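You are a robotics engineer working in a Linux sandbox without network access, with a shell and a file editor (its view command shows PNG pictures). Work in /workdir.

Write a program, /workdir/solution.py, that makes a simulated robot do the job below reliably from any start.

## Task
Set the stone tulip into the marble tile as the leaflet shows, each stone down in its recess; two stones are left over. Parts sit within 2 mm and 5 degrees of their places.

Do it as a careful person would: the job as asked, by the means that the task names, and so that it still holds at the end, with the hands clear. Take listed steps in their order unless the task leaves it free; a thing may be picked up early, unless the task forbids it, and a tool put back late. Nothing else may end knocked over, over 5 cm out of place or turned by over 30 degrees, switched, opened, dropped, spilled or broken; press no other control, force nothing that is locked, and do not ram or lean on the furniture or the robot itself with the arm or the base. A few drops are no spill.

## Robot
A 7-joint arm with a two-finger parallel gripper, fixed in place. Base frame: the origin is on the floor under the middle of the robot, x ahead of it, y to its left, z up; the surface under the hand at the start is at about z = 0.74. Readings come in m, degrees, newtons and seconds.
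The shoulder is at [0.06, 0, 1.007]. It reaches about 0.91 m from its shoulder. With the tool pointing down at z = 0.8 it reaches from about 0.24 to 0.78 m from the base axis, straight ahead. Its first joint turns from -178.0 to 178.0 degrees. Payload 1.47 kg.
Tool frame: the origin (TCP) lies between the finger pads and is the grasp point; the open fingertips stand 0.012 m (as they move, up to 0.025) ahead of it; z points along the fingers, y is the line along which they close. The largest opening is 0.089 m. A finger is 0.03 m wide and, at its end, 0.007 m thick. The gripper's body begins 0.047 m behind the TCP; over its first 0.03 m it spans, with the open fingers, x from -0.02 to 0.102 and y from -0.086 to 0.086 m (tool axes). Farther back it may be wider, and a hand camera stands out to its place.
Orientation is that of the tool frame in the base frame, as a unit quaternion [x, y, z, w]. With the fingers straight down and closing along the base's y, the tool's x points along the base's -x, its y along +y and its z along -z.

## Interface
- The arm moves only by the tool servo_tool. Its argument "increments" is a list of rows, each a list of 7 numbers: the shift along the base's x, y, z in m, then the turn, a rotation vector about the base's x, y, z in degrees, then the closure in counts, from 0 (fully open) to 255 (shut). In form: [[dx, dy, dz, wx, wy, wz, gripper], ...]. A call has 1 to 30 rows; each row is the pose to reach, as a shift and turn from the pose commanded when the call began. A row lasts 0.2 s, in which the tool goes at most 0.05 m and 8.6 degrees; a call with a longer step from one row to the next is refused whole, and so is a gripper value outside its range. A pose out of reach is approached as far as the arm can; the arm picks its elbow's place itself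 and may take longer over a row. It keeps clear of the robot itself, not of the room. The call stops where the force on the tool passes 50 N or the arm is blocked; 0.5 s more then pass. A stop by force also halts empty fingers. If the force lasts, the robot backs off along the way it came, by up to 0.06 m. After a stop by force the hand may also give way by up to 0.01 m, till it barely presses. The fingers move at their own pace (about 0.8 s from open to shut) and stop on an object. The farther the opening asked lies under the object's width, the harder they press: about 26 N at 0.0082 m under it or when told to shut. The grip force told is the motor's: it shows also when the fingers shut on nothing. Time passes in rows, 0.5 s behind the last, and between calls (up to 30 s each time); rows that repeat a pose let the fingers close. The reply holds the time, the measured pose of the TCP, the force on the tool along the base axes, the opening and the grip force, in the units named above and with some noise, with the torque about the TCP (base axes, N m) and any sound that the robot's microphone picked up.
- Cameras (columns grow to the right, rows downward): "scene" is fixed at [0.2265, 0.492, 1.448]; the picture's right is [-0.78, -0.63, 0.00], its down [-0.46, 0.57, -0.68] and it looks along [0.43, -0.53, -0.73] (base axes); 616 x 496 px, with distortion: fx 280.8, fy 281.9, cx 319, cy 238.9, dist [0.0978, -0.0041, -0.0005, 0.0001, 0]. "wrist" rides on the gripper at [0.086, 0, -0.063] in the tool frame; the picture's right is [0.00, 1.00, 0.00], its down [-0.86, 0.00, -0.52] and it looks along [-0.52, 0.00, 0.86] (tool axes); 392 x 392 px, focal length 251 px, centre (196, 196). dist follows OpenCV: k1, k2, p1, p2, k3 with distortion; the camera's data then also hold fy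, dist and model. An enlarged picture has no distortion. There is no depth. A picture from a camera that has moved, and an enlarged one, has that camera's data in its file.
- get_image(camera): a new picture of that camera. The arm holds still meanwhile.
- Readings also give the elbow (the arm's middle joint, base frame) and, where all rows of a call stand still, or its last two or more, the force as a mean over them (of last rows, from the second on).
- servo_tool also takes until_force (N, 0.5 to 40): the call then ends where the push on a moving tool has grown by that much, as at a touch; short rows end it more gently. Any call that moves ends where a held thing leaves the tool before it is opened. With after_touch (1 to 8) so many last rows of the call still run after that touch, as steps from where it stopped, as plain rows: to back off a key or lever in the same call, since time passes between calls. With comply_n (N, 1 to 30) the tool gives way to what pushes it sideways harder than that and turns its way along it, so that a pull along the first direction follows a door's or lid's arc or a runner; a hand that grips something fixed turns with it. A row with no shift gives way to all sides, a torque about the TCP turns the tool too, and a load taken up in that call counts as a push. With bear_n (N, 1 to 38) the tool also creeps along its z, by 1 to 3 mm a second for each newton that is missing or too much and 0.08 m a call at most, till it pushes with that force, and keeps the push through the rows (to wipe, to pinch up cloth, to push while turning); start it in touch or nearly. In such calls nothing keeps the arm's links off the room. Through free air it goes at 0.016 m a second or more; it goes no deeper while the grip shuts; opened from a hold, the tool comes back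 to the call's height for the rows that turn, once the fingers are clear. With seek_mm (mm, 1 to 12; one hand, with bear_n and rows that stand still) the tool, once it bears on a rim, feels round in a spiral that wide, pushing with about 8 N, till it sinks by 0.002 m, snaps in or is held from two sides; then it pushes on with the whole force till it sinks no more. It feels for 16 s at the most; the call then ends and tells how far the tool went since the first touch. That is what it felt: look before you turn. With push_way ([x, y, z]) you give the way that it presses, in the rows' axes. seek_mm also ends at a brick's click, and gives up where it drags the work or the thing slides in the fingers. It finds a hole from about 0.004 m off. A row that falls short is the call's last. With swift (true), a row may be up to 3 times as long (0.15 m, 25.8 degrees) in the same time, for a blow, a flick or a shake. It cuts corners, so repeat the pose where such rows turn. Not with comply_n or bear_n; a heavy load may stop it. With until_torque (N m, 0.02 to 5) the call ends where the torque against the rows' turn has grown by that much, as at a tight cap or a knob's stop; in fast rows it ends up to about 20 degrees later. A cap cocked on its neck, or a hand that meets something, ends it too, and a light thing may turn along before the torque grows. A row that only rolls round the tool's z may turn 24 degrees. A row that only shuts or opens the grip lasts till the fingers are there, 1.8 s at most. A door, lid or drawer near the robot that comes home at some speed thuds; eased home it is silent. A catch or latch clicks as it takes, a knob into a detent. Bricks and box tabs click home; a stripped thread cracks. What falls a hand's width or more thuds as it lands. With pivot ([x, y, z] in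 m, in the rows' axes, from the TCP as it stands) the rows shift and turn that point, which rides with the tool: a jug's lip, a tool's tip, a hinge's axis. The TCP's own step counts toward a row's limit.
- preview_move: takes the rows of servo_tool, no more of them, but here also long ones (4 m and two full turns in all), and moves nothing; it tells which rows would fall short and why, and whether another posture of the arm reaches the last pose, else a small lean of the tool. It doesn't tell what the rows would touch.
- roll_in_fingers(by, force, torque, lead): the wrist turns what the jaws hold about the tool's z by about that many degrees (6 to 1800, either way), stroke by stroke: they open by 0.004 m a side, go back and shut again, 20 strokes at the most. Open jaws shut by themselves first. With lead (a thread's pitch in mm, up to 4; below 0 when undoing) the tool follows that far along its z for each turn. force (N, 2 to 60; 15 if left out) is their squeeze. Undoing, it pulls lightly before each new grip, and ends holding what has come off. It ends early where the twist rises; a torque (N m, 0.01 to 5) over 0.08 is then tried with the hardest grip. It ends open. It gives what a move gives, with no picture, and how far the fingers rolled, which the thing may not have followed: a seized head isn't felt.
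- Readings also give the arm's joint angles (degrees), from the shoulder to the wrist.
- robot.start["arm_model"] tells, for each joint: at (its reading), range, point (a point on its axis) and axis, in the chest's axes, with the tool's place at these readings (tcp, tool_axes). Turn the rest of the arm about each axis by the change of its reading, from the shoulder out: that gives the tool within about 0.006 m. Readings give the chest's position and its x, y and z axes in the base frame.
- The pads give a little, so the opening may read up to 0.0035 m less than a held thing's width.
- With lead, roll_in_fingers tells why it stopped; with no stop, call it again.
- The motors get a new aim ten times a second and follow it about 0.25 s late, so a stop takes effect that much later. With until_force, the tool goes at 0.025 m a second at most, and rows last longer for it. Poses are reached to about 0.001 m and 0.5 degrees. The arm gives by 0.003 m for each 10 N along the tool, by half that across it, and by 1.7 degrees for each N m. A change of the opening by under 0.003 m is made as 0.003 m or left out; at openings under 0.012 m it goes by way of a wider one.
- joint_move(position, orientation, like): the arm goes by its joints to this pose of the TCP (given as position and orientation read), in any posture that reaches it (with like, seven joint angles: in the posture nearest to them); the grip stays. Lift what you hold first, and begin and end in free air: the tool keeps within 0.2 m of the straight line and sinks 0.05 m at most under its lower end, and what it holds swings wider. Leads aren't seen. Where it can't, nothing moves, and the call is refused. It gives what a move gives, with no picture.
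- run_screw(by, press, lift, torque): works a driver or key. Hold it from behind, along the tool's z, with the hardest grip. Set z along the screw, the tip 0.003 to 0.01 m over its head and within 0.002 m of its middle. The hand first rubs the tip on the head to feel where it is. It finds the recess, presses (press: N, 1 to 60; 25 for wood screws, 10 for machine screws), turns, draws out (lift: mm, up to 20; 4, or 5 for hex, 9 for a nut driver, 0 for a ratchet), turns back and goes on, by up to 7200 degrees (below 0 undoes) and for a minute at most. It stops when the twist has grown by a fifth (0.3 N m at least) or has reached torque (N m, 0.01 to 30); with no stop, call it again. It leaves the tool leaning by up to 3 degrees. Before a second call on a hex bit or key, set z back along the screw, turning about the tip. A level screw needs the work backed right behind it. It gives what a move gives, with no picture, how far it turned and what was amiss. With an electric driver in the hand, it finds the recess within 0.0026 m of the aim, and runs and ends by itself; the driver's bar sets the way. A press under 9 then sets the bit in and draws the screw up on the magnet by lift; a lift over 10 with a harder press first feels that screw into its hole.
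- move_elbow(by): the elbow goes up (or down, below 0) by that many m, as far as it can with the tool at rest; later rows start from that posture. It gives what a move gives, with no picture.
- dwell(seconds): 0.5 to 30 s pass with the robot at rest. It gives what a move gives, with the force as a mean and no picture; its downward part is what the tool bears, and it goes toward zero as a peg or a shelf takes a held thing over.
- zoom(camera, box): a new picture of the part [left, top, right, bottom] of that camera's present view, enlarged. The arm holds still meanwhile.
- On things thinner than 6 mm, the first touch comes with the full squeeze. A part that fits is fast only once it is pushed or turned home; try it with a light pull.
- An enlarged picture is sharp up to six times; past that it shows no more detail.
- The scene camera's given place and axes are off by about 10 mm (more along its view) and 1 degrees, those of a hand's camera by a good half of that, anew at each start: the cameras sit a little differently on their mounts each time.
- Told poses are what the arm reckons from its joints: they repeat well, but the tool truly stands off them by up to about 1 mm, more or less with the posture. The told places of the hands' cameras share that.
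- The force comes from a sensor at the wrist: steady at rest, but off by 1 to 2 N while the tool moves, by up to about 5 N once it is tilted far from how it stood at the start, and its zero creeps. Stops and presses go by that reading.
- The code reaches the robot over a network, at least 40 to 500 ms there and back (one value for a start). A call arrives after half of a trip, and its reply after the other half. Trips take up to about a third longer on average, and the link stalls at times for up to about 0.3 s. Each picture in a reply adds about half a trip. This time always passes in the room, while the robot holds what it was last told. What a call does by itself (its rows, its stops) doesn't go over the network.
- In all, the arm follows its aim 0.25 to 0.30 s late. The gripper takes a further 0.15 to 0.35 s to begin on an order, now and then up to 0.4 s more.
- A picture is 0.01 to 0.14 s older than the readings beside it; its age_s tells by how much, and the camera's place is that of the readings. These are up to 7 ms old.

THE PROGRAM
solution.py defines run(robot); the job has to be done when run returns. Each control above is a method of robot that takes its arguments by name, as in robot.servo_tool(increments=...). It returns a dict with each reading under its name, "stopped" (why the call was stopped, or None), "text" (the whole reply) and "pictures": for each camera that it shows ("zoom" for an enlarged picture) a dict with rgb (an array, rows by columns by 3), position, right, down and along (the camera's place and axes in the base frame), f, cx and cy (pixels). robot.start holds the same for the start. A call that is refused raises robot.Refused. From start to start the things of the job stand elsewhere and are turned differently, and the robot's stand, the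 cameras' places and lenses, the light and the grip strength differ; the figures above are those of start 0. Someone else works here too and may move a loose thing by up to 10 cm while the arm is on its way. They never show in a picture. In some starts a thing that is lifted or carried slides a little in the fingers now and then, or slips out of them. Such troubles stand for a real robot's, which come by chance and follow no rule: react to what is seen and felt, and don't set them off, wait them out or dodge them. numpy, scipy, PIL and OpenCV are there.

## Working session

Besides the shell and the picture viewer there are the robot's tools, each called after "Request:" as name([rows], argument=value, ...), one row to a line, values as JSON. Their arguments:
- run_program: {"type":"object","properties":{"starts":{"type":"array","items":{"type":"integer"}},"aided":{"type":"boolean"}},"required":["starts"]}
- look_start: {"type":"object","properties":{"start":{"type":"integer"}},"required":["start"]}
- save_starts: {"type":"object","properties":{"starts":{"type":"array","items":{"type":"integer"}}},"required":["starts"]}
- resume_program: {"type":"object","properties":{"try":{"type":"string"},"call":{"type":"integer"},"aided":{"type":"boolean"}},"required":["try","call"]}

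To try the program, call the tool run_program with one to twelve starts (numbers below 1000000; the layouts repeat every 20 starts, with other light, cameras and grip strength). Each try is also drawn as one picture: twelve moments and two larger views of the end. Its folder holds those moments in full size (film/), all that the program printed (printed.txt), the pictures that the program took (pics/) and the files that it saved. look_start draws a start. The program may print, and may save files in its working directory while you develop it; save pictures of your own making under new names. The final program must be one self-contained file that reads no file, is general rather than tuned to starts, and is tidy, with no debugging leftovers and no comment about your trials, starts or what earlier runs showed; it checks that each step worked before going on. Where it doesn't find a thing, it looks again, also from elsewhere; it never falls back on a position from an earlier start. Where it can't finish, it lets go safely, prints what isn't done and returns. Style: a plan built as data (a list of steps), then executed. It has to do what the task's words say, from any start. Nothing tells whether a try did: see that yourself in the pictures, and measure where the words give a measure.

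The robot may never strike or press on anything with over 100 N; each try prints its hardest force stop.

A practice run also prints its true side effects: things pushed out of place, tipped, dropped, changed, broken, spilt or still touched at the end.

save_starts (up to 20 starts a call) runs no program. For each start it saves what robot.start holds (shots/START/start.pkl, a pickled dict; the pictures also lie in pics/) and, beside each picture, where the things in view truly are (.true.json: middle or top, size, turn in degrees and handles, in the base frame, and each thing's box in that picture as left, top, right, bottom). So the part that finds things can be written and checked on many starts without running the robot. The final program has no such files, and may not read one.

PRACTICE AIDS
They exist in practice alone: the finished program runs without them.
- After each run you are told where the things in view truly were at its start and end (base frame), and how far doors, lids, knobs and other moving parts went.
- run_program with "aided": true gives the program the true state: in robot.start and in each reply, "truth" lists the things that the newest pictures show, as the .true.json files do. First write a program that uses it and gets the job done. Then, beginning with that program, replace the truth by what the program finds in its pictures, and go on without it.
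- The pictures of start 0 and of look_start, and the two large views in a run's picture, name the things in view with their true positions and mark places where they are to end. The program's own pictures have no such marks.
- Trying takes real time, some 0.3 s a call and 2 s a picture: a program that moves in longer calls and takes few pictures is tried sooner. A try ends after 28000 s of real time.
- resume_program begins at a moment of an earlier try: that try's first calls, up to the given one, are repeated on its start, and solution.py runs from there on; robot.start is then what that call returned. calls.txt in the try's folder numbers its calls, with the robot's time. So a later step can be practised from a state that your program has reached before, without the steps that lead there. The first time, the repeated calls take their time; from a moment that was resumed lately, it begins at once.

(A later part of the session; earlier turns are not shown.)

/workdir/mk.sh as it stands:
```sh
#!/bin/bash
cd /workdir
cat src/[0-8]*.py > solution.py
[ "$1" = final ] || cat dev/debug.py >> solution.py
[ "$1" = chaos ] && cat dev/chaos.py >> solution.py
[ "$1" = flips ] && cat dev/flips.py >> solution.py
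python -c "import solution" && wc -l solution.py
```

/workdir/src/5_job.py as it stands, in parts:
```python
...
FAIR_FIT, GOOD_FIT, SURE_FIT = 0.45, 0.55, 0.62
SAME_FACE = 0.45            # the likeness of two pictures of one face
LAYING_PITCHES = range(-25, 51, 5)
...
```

Request:
resume_program(try="015_start50", call=808)

```text
start 50: the program ran to its end; ended at 1879 s after 3 calls; force stops 0; side effects: none; picture: runs/023_start50/film.png
truly, at the start (base frame, m): marble tile middle [0.532, 0.233, 0.749], turned -179.0 degrees; blue vase stone middle [0.467, 0.435, 0.746], turned 56.0 degrees; green leaf stone middle [0.637, 0.08, 0.746], turned 168.0 degrees; green leaf stone middle [0.615, 0.536, 0.746], turned 7.0 degrees; red petal stone middle [0.569, -0.069, 0.746], turned 65.0 degrees; orange teardrop stone middle [0.703, 0.32, 0.747], turned 98.0 degrees; orange teardrop stone middle [0.575, -0.182, 0.747], turned 150.0 degrees; teal round stone middle [0.819, 0.059, 0.746], turned -110.0 degrees; teal round stone middle [0.455, 0.501, 0.746], turned 39.0 degrees; purple square stone middle [0.719, 0.364, 0.746], turned -89.0 degrees; purple square stone middle [0.566, 0.09, 0.746], turned -85.0 degrees
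truly, at the end (base frame, m): marble tile middle [0.532, 0.233, 0.749], turned -179.0 degrees; blue vase stone middle [0.491, 0.563, 0.746], turned -119.0 degrees; green leaf stone middle [0.636, -0.041, 0.746], turned -21.0 degrees; green leaf stone middle [0.462, 0.426, 0.747], turned -3.0 degrees; red petal stone middle [0.44, -0.077, 0.746], turned -122.0 degrees; orange teardrop stone middle [0.495, 0.411, 0.75], turned 14.0 degrees; orange teardrop stone middle [0.492, 0.184, 0.759], turned 158.0 degrees; teal round stone middle [0.442, 0.185, 0.759], turned -1.0 degrees; purple square stone middle [0.503, 0.387, 0.746], turned 58.0 degrees; purple square stone middle [0.566, 0.09, 0.746], turned -85.0 degrees; yellow petal stone middle [0.72, 0.48, 0.746], turned -75.0 degrees; leaflet middle [0.921, 0.336, 0.873], turned -76.0 degrees
[-26.2, 63.8, 61.2, 113.9, -160.5, 11.8, 95.3] [ 0.5    0.396  0.789 60.637 55.193  0.475]
[-79.1, 18.3, 114.4, 135.3, -116.0, 5.4, 99.0] [ 0.447  0.348  0.999 42.373 55.025 -0.128]
[38.7, 17.1, 1.5, 101.2, -0.6, 61.8, 0.4] [ 0.482  0.354  0.931 39.986 -0.147 -0.068] 0.0
```

Request:
resume_program(try="015_start55", call=682)

```text
start 55: the program ran to its end; ended at 1675 s after 3 calls; force stops 0; side effects: wj inlay square2 is still touched; picture: runs/024_start55/film.png
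truly, at the start (base frame, m): marble tile middle [0.395, 0.16, 0.749], turned 110.0 degrees; blue vase stone middle [0.554, 0.362, 0.746], turned -72.0 degrees; green leaf stone middle [0.655, 0.109, 0.746], turned -139.0 degrees; green leaf stone middle [0.574, 0.444, 0.746], turned -97.0 degrees; red petal stone middle [0.71, 0.037, 0.746], turned 12.0 degrees; orange teardrop stone middle [0.658, 0.364, 0.747], turned -79.0 degrees; orange teardrop stone middle [0.498, -0.071, 0.747], turned 82.0 degrees; teal round stone middle [0.742, -0.065, 0.746], turned 34.0 degrees; teal round stone middle [0.396, 0.364, 0.746], turned 18.0 degrees; purple square stone middle [0.731, 0.257, 0.746], turned -180.0 degrees; purple square stone middle [0.679, -0.078, 0.746], turned -160.0 degrees; black round stone middle [0.625, -0.13, 0.746], turned -90.0 degrees
truly, at the end (base frame, m): marble tile middle [0.395, 0.16, 0.749], turned 110.0 degrees; blue vase stone middle [0.459, 0.184, 0.759], turned 110.0 degrees; green leaf stone middle [0.427, 0.125, 0.759], turned -18.0 degrees; green leaf stone middle [0.396, 0.207, 0.759], turned -121.0 degrees; red petal stone middle [0.338, 0.139, 0.759], turned -69.0 degrees; orange teardrop stone middle [0.624, 0.325, 0.747], turned -84.0 degrees; orange teardrop stone middle [0.42, -0.171, 0.746], turned -1.0 degrees; teal round stone middle [0.742, -0.076, 0.746], turned 33.0 degrees; teal round stone middle [0.383, 0.058, 0.762], turned -36.0 degrees; purple square stone middle [0.731, 0.257, 0.746], turned -180.0 degrees; purple square stone middle [0.603, 0.0, 0.902], turned -1.0 degrees; black round stone middle [0.625, -0.13, 0.746], turned -90.0 degrees; leaflet middle [0.942, 0.155, 0.873], turned -93.0 degrees
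[-77.2, 70.6, 58.7, 113.0, -152.9, -1.7, 69.7] [ 6.0900e-01 -3.4000e-02  7.6900e-01  3.0050e+01  5.5054e+01 -2.4700e-01]
[-118.9, 25.4, 110.4, 137.4, -111.4, 11.9, 90.6] [ 5.7900e-01 -3.2000e-02  1.0000e+00 -3.7590e+00  5.4919e+01  2.7400e-01]
[0.1, 16.8, -0.1, 101.7, 0.1, 61.3, -0.2] [0.61  0.    0.93  0.114 0.229 0.114] 0.022
```

```bash
cd /workdir && for d in runs/02[0-4]_*; do echo $d; tail -4 $d/calls.txt; done
```

```text
runs/020_start50
47 108.4 s servo_tool
48 110.3 s servo_tool
49 113.5 s servo_tool
50 117.5 s servo_tool
runs/021_start55
273 692.1 s servo_tool
274 694.2 s servo_tool
275 697.8 s servo_tool
276 701.9 s servo_tool
runs/022_start50
219 455.2 s servo_tool
220 457.0 s servo_tool
221 460.2 s servo_tool
222 464.3 s joint_move
runs/023_start50
808 1870.7 s servo_tool
809 1872.4 s servo_tool
810 1875.6 s servo_tool
811 1878.9 s joint_move
runs/024_start55
682 1666.0 s servo_tool
683 1668.0 s servo_tool
684 1671.0 s servo_tool
685 1674.8 s joint_move
```

```bash
cd /workdir && grep -B8 -A14 "not where it was" runs/015_start57/printed.txt | grep -v unwind | cut -c1-200; grep -h FACE runs/01[45]*/printed.txt | cut -c10-150 | sort | head -120
```

```text
[1212.8] STEP left round
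[1218.4]  pic129 lying teal round [701.43  99.93 740.42  -1.05  -0.02  -0.04] sup 0.86
[1222.1]  pic130  d [-0.05  0.03 -0.01 -0.36  0.   -0.  ] sup 0.03 
[1222.1] CHAOS flip left round
[1222.1]  TURN_OVER left round
[1222.1]  FETCH r 0.649
[1222.1]  GRIP w 24 pitch 55 twist -9 z 1.8
[1225.6]  pic131 take d [-0.05  0.17  0.01 -0.   -0.01 -0.03] sup 0.02 
Setback: the teal round stone is not where it was.
[1228.9]  PERCH [51.1, 50.9, -48.6, 124.7, -14.4, -37.9, 48.9]
[1254.3] chart tea(0.702,0.047;0.1) pur(0.496,0.116;0.1) tea(0.432,0.507;0.2) pur(0.716,0.432;0.5) yel(0.715,0.577;1.0) ora(0.625,0.018;1.6) ora(0.621,-0.335;1.9) ora(0.677,-0.335;2.0) leaflet 0.28
[1261.8]   stop SHORT err [-0.2  2.6 -0.2] F [0.0, 0.3, -0.1] w 0.0888 [15.2, 14.8, 24.1, 106.0, -6.9, 60.5, -70.8]
[1263.0]  pic140 recover/inspect/fit_tile d [-0.09  0.72  0.02  1.37  0.    0.01] sup 0.87 
[1263.0]  pic141 recover/inspect/shows_down d [-0.74  0.74 -0.   -0.68  0.   -0.  ] sup 0.62 
 FACE blue vase UPSIDE DOWN [0.0, -0.04, 0.01, -0.04, 0.0, -0.04] true tilt [180]
 FACE blue vase UPSIDE DOWN [0.02, -0.02, -0.01, -0.04, 0.01, -0.03] true tilt [180]
 FACE blue vase UPSIDE DOWN [0.04, -0.0, 0.0, -0.03, 0.01, -0.03] true tilt [180]
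 FACE blue vase ok [0.58, 0.69] true tilt [0]
 FACE blue vase ok [0.59, 0.72] true tilt [0]
 FACE blue vase ok [0.59, 0.7] true tilt [0]
 FACE blue vase ok [0.63, 0.79] true tilt [0]
 FACE blue vase ok [0.69, 0.83] true tilt [0]
 FACE blue vase ok [0.73, 0.83] true tilt [0]
 FACE blue vase ok [0.74, 0.55] true tilt [0]
 FACE blue vase ok [0.75, 0.85] true tilt [0]
 FACE blue vase ok [0.78, 0.93] true tilt [0]
 FACE blue vase ok [0.79, 0.92] true tilt [0]
 FACE blue vase ok [0.95, 0.95] true tilt [0]
 FACE blue vase ok [0.95, 0.96] true tilt [0]
 FACE blue vase ok [0.96, 0.95] true tilt [0]
 FACE green leaf UPSIDE DOWN [0.05, 0.07, 0.06, 0.08, 0.06, 0.07] true tilt [180]
 FACE green leaf UPSIDE DOWN [0.05, 0.11, 0.1, 0.1, 0.06, 0.12] true tilt [180]
 FACE green leaf UPSIDE DOWN [0.07, 0.09, 0.08, 0.07, 0.05, 0.07] true tilt [180]
 FACE green leaf UPSIDE DOWN [0.07, 0.09, 0.09, 0.09, 0.07, 0.06] true tilt [180]
 FACE green leaf UPSIDE DOWN [0.08, 0.08, 0.1, 0.09, 0.08, 0.08] true tilt [180]
 FACE green leaf UPSIDE DOWN [0.08, 0.09, 0.07, 0.09, 0.07, 0.1] true tilt [180]
 FACE green leaf UPSIDE DOWN [0.08, 0.09, 0.08, 0.09, 0.09, 0.1] true tilt [180]
 FACE green leaf UPSIDE DOWN [0.09, 0.09, 0.07, 0.09, 0.1, 0.1] true tilt [180]
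 FACE green leaf UPSIDE DOWN [0.09, 0.1, 0.07, 0.09, 0.09, 0.1] true tilt [180]
 FACE green leaf ok [0.46, 0.53] true tilt [0]
 FACE green leaf ok [0.47, 0.43] true tilt [0]
 FACE green leaf ok [0.48, 0.56] true tilt [0]
 FACE green leaf ok [0.51, 0.62] true tilt [0]
 FACE green leaf ok [0.52, 0.56] true tilt [0]
 FACE green leaf ok [0.58, 0.62] true tilt [0]
 FACE green leaf ok [0.59, 0.52] true tilt [0]
 FACE green leaf ok [0.59, 0.63] true tilt [0]
 FACE green leaf ok [0.6, 0.63] true tilt [0]
 FACE green leaf ok [0.61, 0.62] true tilt [0]
 FACE green leaf ok [0.61, 0.64] true tilt [0]
 FACE green leaf ok [0.8, 0.96] true tilt [0]
 FACE green leaf ok [0.82, 0.98] true tilt [0]
 FACE green leaf ok [0.9, 0.98] true tilt [0]
 FACE green leaf ok [0.93, 0.93] true tilt [0]
 FACE green leaf ok [0.94, 0.97] true tilt [0]
 FACE green leaf ok [0.96, 0.98] true tilt [0]
 FACE green leaf ok [0.98, 0.98] true tilt [0]
 FACE orange teardrop UPSIDE DOWN [-0.01, 0.01, -0.09, -0.04, -0.06, -0.03] true tilt [180]
 FACE orange teardrop UPSIDE DOWN [0.03, -0.02, 0.04, 0.06, 0.01, -0.03] true tilt [180]
 FACE orange teardrop UPSIDE DOWN [0.03, 0.06, 0.01, 0.01, -0.06, -0.02] true tilt [180]
 FACE orange teardrop UPSIDE DOWN [0.05, 0.03, 0.07, 0.06, 0.03, 0.02] true tilt [180]
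 FACE orange teardrop UPSIDE DOWN [0.06, 0.08, 0.1, 0.09, 0.1, 0.08] true tilt [180]
 FACE orange teardrop UPSIDE DOWN [0.08, 0.13, 0.07, 0.09, 0.08, 0.11, 0.06, 0.09, 0.1, 0.13, 0.1, 0.12] true tilt [180]
 FACE orange teardrop ok [0.54, 0.48] true tilt [0]
 FACE orange teardrop ok [0.6, 0.55] true tilt [0]
 FACE orange teardrop ok [0.74, 0.72] true tilt [0]
 FACE orange teardrop ok [0.74, 0.7] true tilt [0]
 FACE orange teardrop ok [0.75, 0.73] true tilt [0]
 FACE orange teardrop ok [0.77, 0.7, 0.73, 0.74] true tilt [0]
 FACE orange teardrop ok [0.87, 0.79] true tilt [0]
 FACE orange teardrop ok [0.88, 0.74] true tilt [0]
 FACE orange teardrop ok [0.89, 0.84, 0.83, 0.88] true tilt [0]
 FACE orange teardrop ok [0.89, 0.86] true tilt [0]
 FACE orange teardrop ok [0.93, 0.88] true tilt [0]
 FACE orange teardrop ok [0.93, 0.92] true tilt [0]
 FACE purple square UPSIDE DOWN [0.09, 0.11, 0.08, 0.08, 0.09, 0.1] true tilt [180]
 FACE purple square UPSIDE DOWN [0.1, 0.09, 0.12, 0.12, 0.13, 0.14] true tilt [180]
 FACE purple square UPSIDE DOWN [0.11, 0.07, 0.04, 0.1, 0.09, 0.08] true tilt [180]
 FACE purple square UPSIDE DOWN [0.11, 0.08, 0.13, 0.12, 0.11, 0.11] true tilt [180]
 FACE purple square UPSIDE DOWN [0.11, 0.1, 0.1, 0.1, 0.11, 0.12] true tilt [180]
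 FACE purple square UPSIDE DOWN [0.11, 0.1, 0.11, 0.12, 0.1, 0.11] true tilt [180]
 FACE purple square UPSIDE DOWN [0.11, 0.12, 0.07, 0.13, 0.12, 0.14, 0.05, 0.12, 0.1, 0.12, 0.07, 0.11] true tilt [180]
 FACE purple square UPSIDE DOWN [0.12, 0.14, 0.14, 0.16, 0.11, 0.13] true tilt [180]
 FACE purple square UPSIDE DOWN [0.18, 0.12, 0.16, 0.18, 0.15, 0.18] true tilt [180]
 FACE purple square UPSIDE DOWN [0.22, 0.23, 0.16, 0.16, 0.17, 0.18] true tilt [180]
 FACE purple square ok [0.57, 0.56] true tilt [0]
 FACE purple square ok [0.58, 0.59, 0.56, 0.59] true tilt [0]
 FACE purple square ok [0.6, 0.66] true tilt [0]
 FACE purple square ok [0.62, 0.62] true tilt [0]
 FACE purple square ok [0.83, 0.81, 0.84, 0.81] true tilt [0]
 FACE purple square ok [0.9, 0.97] true tilt [0]
 FACE purple square ok [0.92, 0.93] true tilt [0]
 FACE purple square ok [0.92, 0.9] true tilt [0]
 FACE red petal UPSIDE DOWN [-0.03, 0.02, 0.04, 0.07, 0.05, 0.02] true tilt [180]
 FACE red petal UPSIDE DOWN [0.07, 0.04, 0.1, 0.11, 0.04, 0.01] true tilt [180]
 FACE red petal UPSIDE DOWN [0.07, 0.08, 0.05, 0.06, 0.04, 0.11] true tilt [180]
 FACE red petal UPSIDE DOWN [0.07, 0.13, -0.0, 0.11, 0.08, 0.07] true tilt [180]
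 FACE red petal UPSIDE DOWN [0.09, 0.14, 0.11, 0.03, 0.09, 0.07] true tilt [180]
 FACE red petal UPSIDE DOWN [0.1, 0.09, 0.12, 0.13, 0.09, 0.07] true tilt [180]
 FACE red petal ok [0.49, 0.25] true tilt [0]
 FACE red petal ok [0.49, 0.58] true tilt [0]
 FACE red petal ok [0.63, 0.72] true tilt [0]
 FACE red petal ok [0.67, 0.74] true tilt [0]
 FACE red petal ok [0.76, 0.68] true tilt [0]
 FACE red petal ok [0.86, 0.86] true tilt [0]
 FACE teal round UPSIDE DOWN [0.15, 0.08, 0.16, 0.16, 0.2, 0.12] true tilt [180]
 FACE teal round UPSIDE DOWN [0.16, 0.07, 0.21, 0.08, 0.19, 0.06] true tilt [180]
 FACE teal round UPSIDE DOWN [0.18, 0.15, 0.09, 0.06, 0.22, 0.2] true tilt [180]
 FACE teal round UPSIDE DOWN [0.18, 0.15, 0.16, 0.12, 0.19, 0.16] true tilt [180]
 FACE teal round UPSIDE DOWN [0.21, 0.17, 0.22, 0.15, 0.21, 0.16] true tilt [180]
 FACE teal round ok [0.43, 0.63] true tilt [0]
 FACE teal round ok [0.51, 0.72] true tilt [0]
 FACE teal round ok [0.55, 0.77] true tilt [0]
 FACE teal round ok [0.58, 0.43] true tilt [0]
 FACE teal round ok [0.67, 0.61] true tilt [0]
 FACE teal round ok [0.68, 0.2] true tilt [0]
 FACE teal round ok [0.75, 0.12] true tilt [0]
 FACE teal round ok [0.79, 0.79] true tilt [0]
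 FACE teal round ok [0.82, 0.63] true tilt [0]
 FACE teal round ok [0.86, 0.69] true tilt [0]
 FACE teal round ok [0.88, 0.87] true tilt [0]
 FACE teal round ok [0.89, 0.68] true tilt [0]
 FACE teal round ok [0.92, 0.7] true tilt [0]
 FACE teal round ok [0.92, 0.93] true tilt [0]
```

```bash
cd /workdir && sed -i 's/^SAME_FACE = 0.45 /SAME_FACE = 0.36 /' src/5_job.py && grep -n SAME_FACE src/5_job.py && ./mk.sh && awk 'length > 120 {print FILENAME": "FNR": "length}' src/*.py; python -m pyflakes solution.py 2>/dev/null | head; df -h /workdir | tail -1
```

```text
11:SAME_FACE = 0.36            # the likeness of two pictures of one face
317:            if max(likenesses, default=1) > SAME_FACE:
1628 solution.py
/dev/vda        252G  2.7G   79G   4% /
```

Request:
run_program(starts=[100,101,102,103,104,105,106,107,108,109])

```text
start 100: the program ran to its end; ended at 816 s after 377 calls; force stops 0; side effects: none; picture: runs/025_start100/film.png
truly, at the start (base frame, m): marble tile middle [0.625, 0.242, 0.749], turned -87.0 degrees; blue vase stone middle [0.45, 0.326, 0.746], turned 45.0 degrees; green leaf stone middle [0.622, 0.026, 0.746], turned 75.0 degrees; green leaf stone middle [0.624, 0.572, 0.746], turned -146.0 degrees; red petal stone middle [0.734, -0.088, 0.746], turned -20.0 degrees; orange teardrop stone middle [0.731, 0.431, 0.747], turned 129.0 degrees; orange teardrop stone middle [0.413, 0.019, 0.747], turned -14.0 degrees; teal round stone middle [0.681, -0.039, 0.746], turned 118.0 degrees; teal round stone middle [0.576, 0.498, 0.746], turned -105.0 degrees; purple square stone middle [0.556, 0.444, 0.746], turned 82.0 degrees; purple square stone middle [0.574, -0.028, 0.746], turned 172.0 degrees
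truly, at the end (base frame, m): marble tile middle [0.625, 0.242, 0.749], turned -87.0 degrees; blue vase stone middle [0.557, 0.239, 0.759], turned -88.0 degrees; green leaf stone middle [0.605, 0.285, 0.759], turned 145.0 degrees; green leaf stone middle [0.609, 0.198, 0.759], turned -139.0 degrees; red petal stone middle [0.686, 0.245, 0.759], turned -87.0 degrees; orange teardrop stone middle [0.672, 0.285, 0.76], turned -63.0 degrees; orange teardrop stone middle [0.675, 0.204, 0.76], turned -111.0 degrees; teal round stone middle [0.676, 0.153, 0.759], turned 138.0 degrees; teal round stone middle [0.667, 0.335, 0.759], turned -133.0 degrees; purple square stone middle [0.558, 0.323, 0.759], turned 48.0 degrees; purple square stone middle [0.565, 0.155, 0.759], turned -132.0 degrees; black round stone middle [0.625, -0.03, 0.746], turned -90.0 degrees; leaflet middle [0.946, 0.321, 0.873], turned -98.0 degrees; yellow petal stone middle [0.72, 0.53, 0.746], turned -75.0 degrees

start 101: the program ran to its end; ended at 645 s after 309 calls; force stops 0; side effects: none; picture: runs/025_start101/film.png
truly, at the start (base frame, m): marble tile middle [0.554, 0.282, 0.749], turned -21.0 degrees; blue vase stone middle [0.425, 0.465, 0.746], turned 110.0 degrees; green leaf stone middle [0.614, 0.093, 0.746], turned -38.0 degrees; green leaf stone middle [0.524, 0.469, 0.746], turned -147.0 degrees; red petal stone middle [0.674, -0.049, 0.746], turned 18.0 degrees; orange teardrop stone middle [0.767, 0.448, 0.747], turned 121.0 degrees; orange teardrop stone middle [0.477, -0.005, 0.747], turned -144.0 degrees; teal round stone middle [0.762, 0.113, 0.746], turned 110.0 degrees; teal round stone middle [0.413, 0.536, 0.746], turned 138.0 degrees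; purple square stone middle [0.667, 0.511, 0.746], turned -54.0 degrees; purple square stone middle [0.543, 0.059, 0.746], turned 100.0 degrees
truly, at the end (base frame, m): marble tile middle [0.554, 0.282, 0.749], turned -21.0 degrees; blue vase stone middle [0.529, 0.219, 0.759], turned -21.0 degrees; green leaf stone middle [0.588, 0.249, 0.759], turned -73.0 degrees; green leaf stone middle [0.507, 0.281, 0.759], turned -149.0 degrees; red petal stone middle [0.576, 0.338, 0.759], turned 159.0 degrees; orange teardrop stone middle [0.533, 0.342, 0.76], turned 3.0 degrees; orange teardrop stone middle [0.61, 0.312, 0.76], turned -45.0 degrees; teal round stone middle [0.655, 0.292, 0.759], turned 137.0 degrees; teal round stone middle [0.486, 0.358, 0.759], turned 114.0 degrees; purple square stone middle [0.609, 0.192, 0.759], turned -66.0 degrees; purple square stone middle [0.453, 0.253, 0.759], turned 114.0 degrees; black round stone middle [0.625, 0.02, 0.746], turned -90.0 degrees; leaflet middle [0.936, 0.405, 0.873], turned -97.0 degrees; yellow petal stone middle [0.72, 0.58, 0.746], turned -75.0 degrees

start 102: the program ran to its end; ended at 1088 s after 493 calls; force stops 0; side effects: none; picture: runs/025_start102/film.png
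truly, at the start (base frame, m): marble tile middle [0.515, 0.27, 0.749], turned -101.0 degrees; blue vase stone middle [0.513, 0.563, 0.746], turned -104.0 degrees; green leaf stone middle [0.636, 0.078, 0.746], turned -85.0 degrees; green leaf stone middle [0.598, 0.641, 0.746], turned 60.0 degrees; red petal stone middle [0.722, -0.037, 0.746], turned 44.0 degrees; orange teardrop stone middle [0.668, 0.404, 0.747], turned -178.0 degrees; orange teardrop stone middle [0.459, 0.064, 0.747], turned -148.0 degrees; teal round stone middle [0.707, 0.069, 0.746], turned 133.0 degrees; teal round stone middle [0.348, 0.526, 0.746], turned 39.0 degrees; purple square stone middle [0.698, 0.483, 0.746], turned -68.0 degrees; purple square stone middle [0.557, 0.08, 0.746], turned 164.0 degrees; black round stone middle [0.625, 0.02, 0.746], turned -90.0 degrees
truly, at the end (base frame, m): marble tile middle [0.515, 0.27, 0.749], turned -101.0 degrees; blue vase stone middle [0.448, 0.284, 0.759], turned -101.0 degrees; green leaf stone middle [0.505, 0.317, 0.759], turned -49.0 degrees; green leaf stone middle [0.489, 0.231, 0.759], turned 26.0 degrees; red petal stone middle [0.573, 0.258, 0.759], turned 78.0 degrees; orange teardrop stone middle [0.569, 0.301, 0.76], turned -77.0 degrees; orange teardrop stone middle [0.554, 0.221, 0.76], turned -125.0 degrees; teal round stone middle [0.542, 0.172, 0.759], turned 146.0 degrees; teal round stone middle [0.578, 0.35, 0.759], turned 12.0 degrees; purple square stone middle [0.468, 0.365, 0.759], turned -56.0 degrees; purple square stone middle [0.436, 0.2, 0.759], turned -146.0 degrees; black round stone middle [0.625, 0.02, 0.746], turned -90.0 degrees; leaflet middle [0.863, 0.19, 0.873], turned -89.0 degrees; yellow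 petal stone middle [0.72, 0.58, 0.746], turned -75.0 degrees

start 103: the program ran to its end; ended at 681 s after 322 calls; force stops 0; side effects: none; picture: runs/025_start103/film.png
truly, at the start (base frame, m): marble tile middle [0.606, 0.199, 0.749], turned 91.0 degrees; blue vase stone middle [0.421, 0.35, 0.746], turned 149.0 degrees; green leaf stone middle [0.668, 0.001, 0.746], turned 108.0 degrees; green leaf stone middle [0.547, 0.376, 0.746], turned -96.0 degrees; red petal stone middle [0.726, -0.077, 0.746], turned -6.0 degrees; orange teardrop stone middle [0.734, 0.373, 0.747], turned -75.0 degrees; orange teardrop stone middle [0.553, -0.074, 0.747], turned 45.0 degrees; teal round stone middle [0.77, 0.059, 0.746], turned 165.0 degrees; teal round stone middle [0.496, 0.542, 0.746], turned 24.0 degrees; purple square stone middle [0.526, 0.42, 0.746], turned -121.0 degrees; purple square stone middle [0.598, 0.009, 0.746], turned 103.0 degrees; black round stone middle [0.625, -0.08, 0.746], turned -90.0 degrees
truly, at the end (base frame, m): marble tile middle [0.606, 0.199, 0.749], turned 91.0 degrees; blue vase stone middle [0.674, 0.2, 0.759], turned 91.0 degrees; green leaf stone middle [0.622, 0.244, 0.759], turned 39.0 degrees; green leaf stone middle [0.624, 0.155, 0.759], turned -37.0 degrees; red petal stone middle [0.545, 0.198, 0.759], turned 91.0 degrees; orange teardrop stone middle [0.557, 0.239, 0.76], turned 67.0 degrees; orange teardrop stone middle [0.558, 0.158, 0.76], turned 115.0 degrees; teal round stone middle [0.561, 0.107, 0.759], turned 47.0 degrees; teal round stone middle [0.558, 0.29, 0.759], turned 1.0 degrees; purple square stone middle [0.668, 0.284, 0.759], turned -134.0 degrees; purple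 square stone middle [0.671, 0.116, 0.759], turned 136.0 degrees; leaflet middle [0.916, 0.129, 0.873], turned -94.0 degrees; black round stone middle [0.625, -0.08, 0.746], turned -90.0 degrees; yellow petal stone middle [0.72, 0.48, 0.746], turned -75.0 degrees

start 104: the program ran to its end; ended at 951 s after 453 calls; force stops 0; side effects: none; picture: runs/025_start104/film.png
truly, at the start (base frame, m): marble tile middle [0.687, 0.101, 0.749], turned -91.0 degrees; blue vase stone middle [0.526, 0.254, 0.746], turned -94.0 degrees; green leaf stone middle [0.58, -0.096, 0.746], turned -70.0 degrees; green leaf stone middle [0.544, 0.32, 0.746], turned 74.0 degrees; red petal stone middle [0.789, -0.103, 0.746], turned 1.0 degrees; orange teardrop stone middle [0.684, 0.339, 0.747], turned 1.0 degrees; orange teardrop stone middle [0.491, -0.22, 0.747], turned -30.0 degrees; teal round stone middle [0.643, -0.091, 0.746], turned -84.0 degrees; teal round stone middle [0.584, 0.436, 0.746], turned 52.0 degrees; purple square stone middle [0.753, 0.286, 0.746], turned -117.0 degrees; purple square stone middle [0.403, -0.031, 0.746], turned -144.0 degrees
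truly, at the end (base frame, m): marble tile middle [0.687, 0.101, 0.749], turned -91.0 degrees; blue vase stone middle [0.619, 0.102, 0.759], turned -91.0 degrees; green leaf stone middle [0.668, 0.058, 0.759], turned -143.0 degrees; green leaf stone middle [0.669, 0.145, 0.759], turned 142.0 degrees; red petal stone middle [0.746, 0.1, 0.759], turned 89.0 degrees; orange teardrop stone middle [0.735, 0.142, 0.76], turned -67.0 degrees; orange teardrop stone middle [0.734, 0.059, 0.76], turned -115.0 degrees; teal round stone middle [0.731, 0.009, 0.759], turned -68.0 degrees; teal round stone middle [0.733, 0.191, 0.759], turned 22.0 degrees; purple square stone middle [0.624, 0.186, 0.759], turned -136.0 degrees; purple square stone middle [0.622, 0.018, 0.759], turned -135.0 degrees; black round stone middle [0.675, -0.18, 0.746], turned -90.0 degrees; leaflet middle [0.988, 0.202, 0.873], turned -80.0 degrees; yellow petal stone middle [0.77, 0.38, 0.746], turned -75.0 degrees

start 105: the program ran to its end; ended at 812 s after 404 calls; force stops 0; side effects: none; picture: runs/025_start105/film.png
truly, at the start (base frame, m): marble tile middle [0.589, 0.26, 0.749], turned -1.0 degrees; blue vase stone middle [0.459, 0.404, 0.746], turned 17.0 degrees; green leaf stone middle [0.622, 0.097, 0.746], turned 45.0 degrees; green leaf stone middle [0.535, 0.489, 0.746], turned 46.0 degrees; red petal stone middle [0.893, 0.025, 0.746], turned -161.0 degrees; orange teardrop stone middle [0.657, 0.466, 0.747], turned 61.0 degrees; orange teardrop stone middle [0.441, 0.012, 0.747], turned 110.0 degrees; teal round stone middle [0.741, 0.044, 0.746], turned 131.0 degrees; teal round stone middle [0.366, 0.544, 0.746], turned 68.0 degrees; purple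 square stone middle [0.627, 0.416, 0.746], turned 77.0 degrees; purple square stone middle [0.436, 0.167, 0.746], turned 38.0 degrees; black round stone middle [0.625, 0.02, 0.746], turned -90.0 degrees
truly, at the end (base frame, m): marble tile middle [0.589, 0.26, 0.749], turned -1.0 degrees; blue vase stone middle [0.588, 0.192, 0.759], turned -1.0 degrees; green leaf stone middle [0.545, 0.242, 0.759], turned 51.0 degrees; green leaf stone middle [0.632, 0.241, 0.759], turned -53.0 degrees; red petal stone middle [0.59, 0.32, 0.759], turned 179.0 degrees; orange teardrop stone middle [0.548, 0.309, 0.76], turned 23.0 degrees; orange teardrop stone middle [0.631, 0.307, 0.76], turned -25.0 degrees; teal round stone middle [0.68, 0.305, 0.759], turned 158.0 degrees; teal round stone middle [0.499, 0.307, 0.759], turned 45.0 degrees; purple square stone middle [0.672, 0.194, 0.759], turned 44.0 degrees; purple square stone middle [0.504, 0.197, 0.759], turned 44.0 degrees; black round stone middle [0.625, 0.02, 0.746], turned -90.0 degrees; leaflet middle [0.937, 0.319, 0.873], turned -104.0 degrees; yellow petal stone middle [0.72, 0.58, 0.746], turned -75.0 degrees

start 106: the program ran to its end; ended at 1085 s after 566 calls; force stops 0; side effects: none; picture: runs/025_start106/film.png
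truly, at the start (base frame, m): marble tile middle [0.499, 0.171, 0.749], turned -169.0 degrees; blue vase stone middle [0.562, 0.401, 0.746], turned 73.0 degrees; green leaf stone middle [0.657, 0.003, 0.746], turned -103.0 degrees; green leaf stone middle [0.731, 0.516, 0.746], turned 120.0 degrees; red petal stone middle [0.716, -0.219, 0.746], turned 55.0 degrees; orange teardrop stone middle [0.682, 0.306, 0.747], turned -13.0 degrees; orange teardrop stone middle [0.644, -0.06, 0.747], turned -54.0 degrees; teal round stone middle [0.772, -0.03, 0.746], turned -124.0 degrees; teal round stone middle [0.475, 0.455, 0.746], turned 138.0 degrees; purple square stone middle [0.538, 0.333, 0.746], turned 159.0 degrees; purple square stone middle [0.576, -0.083, 0.746], turned 53.0 degrees; black round stone middle [0.625, -0.13, 0.746], turned -90.0 degrees
truly, at the end (base frame, m): marble tile middle [0.499, 0.171, 0.749], turned -169.0 degrees; blue vase stone middle [0.486, 0.237, 0.759], turned -169.0 degrees; green leaf stone middle [0.538, 0.197, 0.759], turned -117.0 degrees; green leaf stone middle [0.452, 0.18, 0.759], turned 139.0 degrees; red petal stone middle [0.511, 0.113, 0.759], turned 11.0 degrees; orange teardrop stone middle [0.468, 0.116, 0.76], turned 167.0 degrees; orange teardrop stone middle [0.548, 0.132, 0.76], turned -145.0 degrees; teal round stone middle [0.597, 0.143, 0.759], turned -101.0 degrees; teal round stone middle [0.418, 0.108, 0.759], turned 101.0 degrees; purple square stone middle [0.569, 0.25, 0.759], turned 146.0 degrees; purple square stone middle [0.404, 0.217, 0.759], turned 146.0 degrees; black round stone middle [0.625, -0.13, 0.746], turned -90.0 degrees; yellow petal stone middle [0.72, 0.43, 0.746], turned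 -75.0 degrees; leaflet middle [0.921, 0.069, 0.873], turned -87.0 degrees

start 107: the program ran to its end; ended at 915 s after 392 calls; force stops 0; side effects: none; picture: runs/025_start107/film.png
truly, at the start (base frame, m): marble tile middle [0.538, 0.043, 0.749], turned -1.0 degrees; blue vase stone middle [0.533, 0.235, 0.746], turned -110.0 degrees; green leaf stone middle [0.764, -0.052, 0.746], turned 117.0 degrees; green leaf stone middle [0.504, 0.352, 0.746], turned -114.0 degrees; red petal stone middle [0.84, -0.286, 0.746], turned -25.0 degrees; orange teardrop stone middle [0.711, 0.087, 0.747], turned 135.0 degrees; orange teardrop stone middle [0.561, -0.379, 0.747], turned 20.0 degrees; teal round stone middle [0.622, -0.229, 0.746], turned -8.0 degrees; teal round stone middle [0.424, 0.286, 0.746], turned 130.0 degrees; purple square stone middle [0.65, 0.268, 0.746], turned -23.0 degrees; purple square stone middle [0.685, -0.202, 0.746], turned 147.0 degrees; yellow petal stone middle [0.72, 0.28, 0.746], turned -75.0 degrees
truly, at the end (base frame, m): marble tile middle [0.538, 0.043, 0.749], turned -1.0 degrees; blue vase stone middle [0.537, -0.025, 0.759], turned -1.0 degrees; green leaf stone middle [0.493, 0.027, 0.759], turned -129.0 degrees; green leaf stone middle [0.582, 0.024, 0.759], turned -53.0 degrees; red petal stone middle [0.539, 0.103, 0.759], turned -1.0 degrees; orange teardrop stone middle [0.498, 0.092, 0.76], turned 23.0 degrees; orange teardrop stone middle [0.58, 0.091, 0.76], turned -25.0 degrees; teal round stone middle [0.629, 0.088, 0.759], turned 22.0 degrees; teal round stone middle [0.448, 0.091, 0.759], turned 112.0 degrees; purple square stone middle [0.62, -0.022, 0.759], turned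 -46.0 degrees; purple square stone middle [0.453, -0.019, 0.759], turned 134.0 degrees; black round stone middle [0.625, -0.28, 0.746], turned -90.0 degrees; yellow petal stone middle [0.72, 0.28, 0.746], turned -75.0 degrees; leaflet middle [0.928, 0.005, 0.873], turned -90.0 degrees

start 108: the program ran to its end; ended at 728 s after 333 calls; force stops 0; side effects: none; picture: runs/025_start108/film.png
truly, at the start (base frame, m): marble tile middle [0.622, 0.295, 0.749], turned 0.0 degrees; blue vase stone middle [0.467, 0.481, 0.746], turned 33.0 degrees; green leaf stone middle [0.651, 0.105, 0.746], turned -83.0 degrees; green leaf stone middle [0.487, 0.54, 0.746], turned -84.0 degrees; red petal stone middle [0.752, 0.03, 0.746], turned -64.0 degrees; orange teardrop stone middle [0.656, 0.518, 0.747], turned 27.0 degrees; orange teardrop stone middle [0.692, -0.034, 0.747], turned -101.0 degrees; teal round stone middle [0.771, 0.1, 0.746], turned -143.0 degrees; teal round stone middle [0.573, 0.499, 0.746], turned -93.0 degrees; purple square stone middle [0.708, 0.472, 0.746], turned 99.0 degrees; purple square stone middle [0.504, 0.157, 0.746], turned -102.0 degrees
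truly, at the end (base frame, m): marble tile middle [0.622, 0.295, 0.749], turned 0.0 degrees; blue vase stone middle [0.622, 0.226, 0.759], turned 1.0 degrees; green leaf stone middle [0.578, 0.277, 0.759], turned -128.0 degrees; green leaf stone middle [0.666, 0.277, 0.759], turned -51.0 degrees; red petal stone middle [0.622, 0.354, 0.759], turned 0.0 degrees; orange teardrop stone middle [0.581, 0.343, 0.76], turned 25.0 degrees; orange teardrop stone middle [0.663, 0.343, 0.76], turned -24.0 degrees; teal round stone middle [0.713, 0.341, 0.759], turned -112.0 degrees; teal round stone middle [0.531, 0.34, 0.759], turned -90.0 degrees; purple square stone middle [0.706, 0.231, 0.759], turned 135.0 degrees; purple square stone middle [0.538, 0.23, 0.759], turned -44.0 degrees; black round stone middle [0.625, 0.02, 0.746], turned -90.0 degrees; leaflet middle [0.949, 0.346, 0.873], turned -101.0 degrees; yellow petal stone middle [0.72, 0.58, 0.746], turned -75.0 degrees

start 109: the program ran to its end; ended at 1492 s after 674 calls; force stops 0; side effects: none; picture: runs/025_start109/film.png
truly, at the start (base frame, m): marble tile middle [0.424, 0.188, 0.749], turned -136.0 degrees; blue vase stone middle [0.485, 0.393, 0.746], turned -37.0 degrees; green leaf stone middle [0.623, -0.021, 0.746], turned -158.0 degrees; green leaf stone middle [0.563, 0.517, 0.746], turned -56.0 degrees; red petal stone middle [0.704, -0.081, 0.746], turned 95.0 degrees; orange teardrop stone middle [0.747, 0.234, 0.747], turned 3.0 degrees; orange teardrop stone middle [0.457, -0.141, 0.747], turned 75.0 degrees; teal round stone middle [0.754, 0.044, 0.746], turned -110.0 degrees; teal round stone middle [0.649, 0.355, 0.746], turned 120.0 degrees; purple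 square stone middle [0.771, 0.335, 0.746], turned -114.0 degrees; purple square stone middle [0.629, 0.066, 0.746], turned -64.0 degrees; black round stone middle [0.625, -0.08, 0.746], turned -90.0 degrees
truly, at the end (base frame, m): marble tile middle [0.424, 0.188, 0.749], turned -136.0 degrees; blue vase stone middle [0.377, 0.236, 0.759], turned -136.0 degrees; green leaf stone middle [0.38, 0.17, 0.759], turned 171.0 degrees; green leaf stone middle [0.443, 0.231, 0.759], turned -84.0 degrees; red petal stone middle [0.465, 0.144, 0.759], turned 43.0 degrees; orange teardrop stone middle [0.487, 0.181, 0.76], turned -112.0 degrees; orange teardrop stone middle [0.428, 0.125, 0.76], turned -160.0 degrees; teal round stone middle [0.39, 0.091, 0.759], turned 178.0 degrees; teal round stone middle [0.521, 0.217, 0.759], turned 113.0 degrees; purple square stone middle [0.319, 0.175, 0.759], turned 179.0 degrees; purple square stone middle [0.441, 0.292, 0.759], turned -1.0 degrees; black round stone middle [0.625, -0.08, 0.746], turned -90.0 degrees
```

```bash
cd /workdir && for s in 100 101 102 103 104 105 106 107 108 109; do echo "== $s"; grep -h "Setback\|FACE\|TURN_OVER\|All ten\|Not done\|PRESS_HOME\|SOUND" runs/025_start$s/printed.txt | cut -c1-170; done; ls runs/025_start100
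```

```text
== 100
Setback: the orange teardrop stone has slid in the jaws.
[ 406.4]  FACE orange teardrop ok [0.71, 0.72] true tilt []
[ 445.5]  FACE orange teardrop ok [0.69, 0.71] true tilt []
[ 498.1]  FACE orange teardrop ok [0.87, 0.88] true tilt []
Setback: the move was stopped in row 4: the held thing left the tool; the commanded pose is now the measured one.
[ 621.4]  FACE teal round ok [0.9, 0.85] true tilt []
[ 670.7]  FACE teal round ok [0.9, 0.85] true tilt []
All ten stones are down in their recesses.
== 101
Setback: the jaws closed to 0 mm, not on the orange teardrop stone.
All ten stones are down in their recesses.
== 102
Setback: the green leaf stone has slid in the jaws.
[ 300.1]  FACE green leaf ok [0.52, 0.54, 0.91, 0.86, 0.87, 0.9] true tilt []
[ 361.7]  PRESS_HOME
Setback: the arm fell short of its goal.
Setback: the red petal stone has slid in the jaws.
[ 588.3]  FACE red petal ok [0.66, 0.64, 0.57, 0.46, 0.45] true tilt []
Setback: the move was stopped in row 7: the held thing left the tool; the commanded pose is now the measured one.
[ 769.6]  FACE orange teardrop ok [0.73, 0.62] true tilt []
[ 817.7]  FACE orange teardrop ok [0.68, 0.57] true tilt []
All ten stones are down in their recesses.
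== 103
Setback: the green leaf stone is not where it was.
Setback: the arm fell short of its goal.
All ten stones are down in their recesses.
== 104
Setback: the move was stopped in row 5: the held thing left the tool; the commanded pose is now the measured one.
[ 277.3]  FACE red petal ok [0.89, 0.74] true tilt []
[ 311.4]  FACE red petal ok [0.76, 0.65] true tilt []
Setback: the move was stopped in row 6: the held thing left the tool; the commanded pose is now the measured one.
[ 443.0]  FACE orange teardrop UPSIDE DOWN [0.06, 0.06, 0.15, 0.2, 0.05, 0.08] true tilt []
[ 443.0]  TURN_OVER left teardrop
[ 545.8]  FACE orange teardrop ok [0.88, 0.7] true tilt []
[ 611.5]  FACE orange teardrop ok [0.73, 0.58] true tilt []
Setback: the move was stopped in row 10: the held thing left the tool; the commanded pose is now the measured one.
[ 821.5]  FACE teal round ok [0.78, 0.71, 0.8, 0.76] true tilt []
All ten stones are down in their recesses.
== 105
Setback: the jaws closed to 0 mm, not on the red petal stone.
Setback: the red petal stone can't be reached.
Setback: the red petal stone can't be reached.
Setback: the red petal stone can't be reached.
All ten stones are down in their recesses.
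== 106
Setback: the blue vase stone has slid in the jaws.
[ 167.7]  FACE blue vase ok [0.49, 0.69] true tilt []
Setback: the move was stopped in row 11: the held thing left the tool; the commanded pose is now the measured one.
[ 330.6]  FACE green leaf ok [0.88, 0.95] true tilt []
[ 372.9]  FACE green leaf ok [0.61, 0.64] true tilt []
[ 407.5]  FACE green leaf ok [0.54, 0.55] true tilt []
Setback: the green leaf stone has slid in the jaws.
[ 488.3]  FACE green leaf ok [0.57, 0.58] true tilt []
Setback: the green leaf stone has slid in the jaws.
[ 570.3]  FACE green leaf ok [0.5, 0.49] true tilt []
Setback: the orange teardrop stone has slid in the jaws.
[ 782.8]  FACE orange teardrop ok [0.61, 0.59, 0.7, 0.32] true tilt []
Setback: the move was stopped in row 6: the held thing left the tool; the commanded pose is now the measured one.
[ 853.9]  FACE orange teardrop ok [0.61, 0.6, 0.72, 0.31] true tilt []
All ten stones are down in their recesses.
== 107
Setback: the move was stopped in row 7: the held thing left the tool; the commanded pose is now the measured one.
[ 432.7]  FACE orange teardrop ok [0.83, 0.7] true tilt []
Setback: the orange teardrop stone is not where it was.
[ 499.9]  FACE orange teardrop ok [0.93, 0.83] true tilt []
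[ 564.3]  FACE orange teardrop ok [0.74, 0.69] true tilt []
Setback: the move was stopped in row 6: the held thing left the tool; the commanded pose is now the measured one.
[ 802.5]  FACE purple square ok [0.98, 0.98] true tilt []
[ 851.8]  FACE purple square ok [0.62, 0.63] true tilt []
All ten stones are down in their recesses.
== 108
Setback: the purple square stone has slid in the jaws.
[ 677.0]  FACE purple square ok [0.63, 0.63, 0.96, 0.97, 0.97, 0.89] true tilt []
All ten stones are down in their recesses.
== 109
Setback: the move was stopped in row 12: the held thing left the tool; the commanded pose is now the measured one.
[ 385.7]  FACE orange teardrop ok [0.87, 0.81] true tilt []
[ 428.4]  FACE orange teardrop ok [0.72, 0.67] true tilt []
Setback: the orange teardrop stone sits askew in the jaws.
[ 515.6]  FACE orange teardrop ok [0.69, 0.64] true tilt []
Setback: the move was stopped in row 7: the held thing left the tool; the commanded pose is now the measured one.
[ 658.9]  FACE orange teardrop UPSIDE DOWN [0.01, 0.02, -0.24, -0.28, 0.09, 0.1] true tilt []
[ 658.9]  TURN_OVER right teardrop
Setback: the arm fell short of its goal.
[ 698.3]   SOUND ['heard: thud']
[ 782.9]  FACE orange teardrop UPSIDE DOWN [0.01, 0.02, -0.13, -0.14, 0.05, 0.05] true tilt []
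[ 782.9]  TURN_OVER right teardrop
[ 885.0]  FACE orange teardrop ok [0.7, 0.66] true tilt []
Setback: the move was stopped in row 7: the held thing left the tool; the commanded pose is now the measured one.
[1023.8]  FACE orange teardrop UPSIDE DOWN [0.03, 0.04, 0.04, 0.04, 0.01, 0.03] true tilt []
[1023.8]  TURN_OVER right teardrop
[1125.1]  FACE orange teardrop ok [0.71, 0.64] true tilt []
Setback: the arm fell short of its goal.
All ten stones are down in their recesses.
calls.txt
film
film.png
log.pkl
pics
printed.txt
solution.py
```

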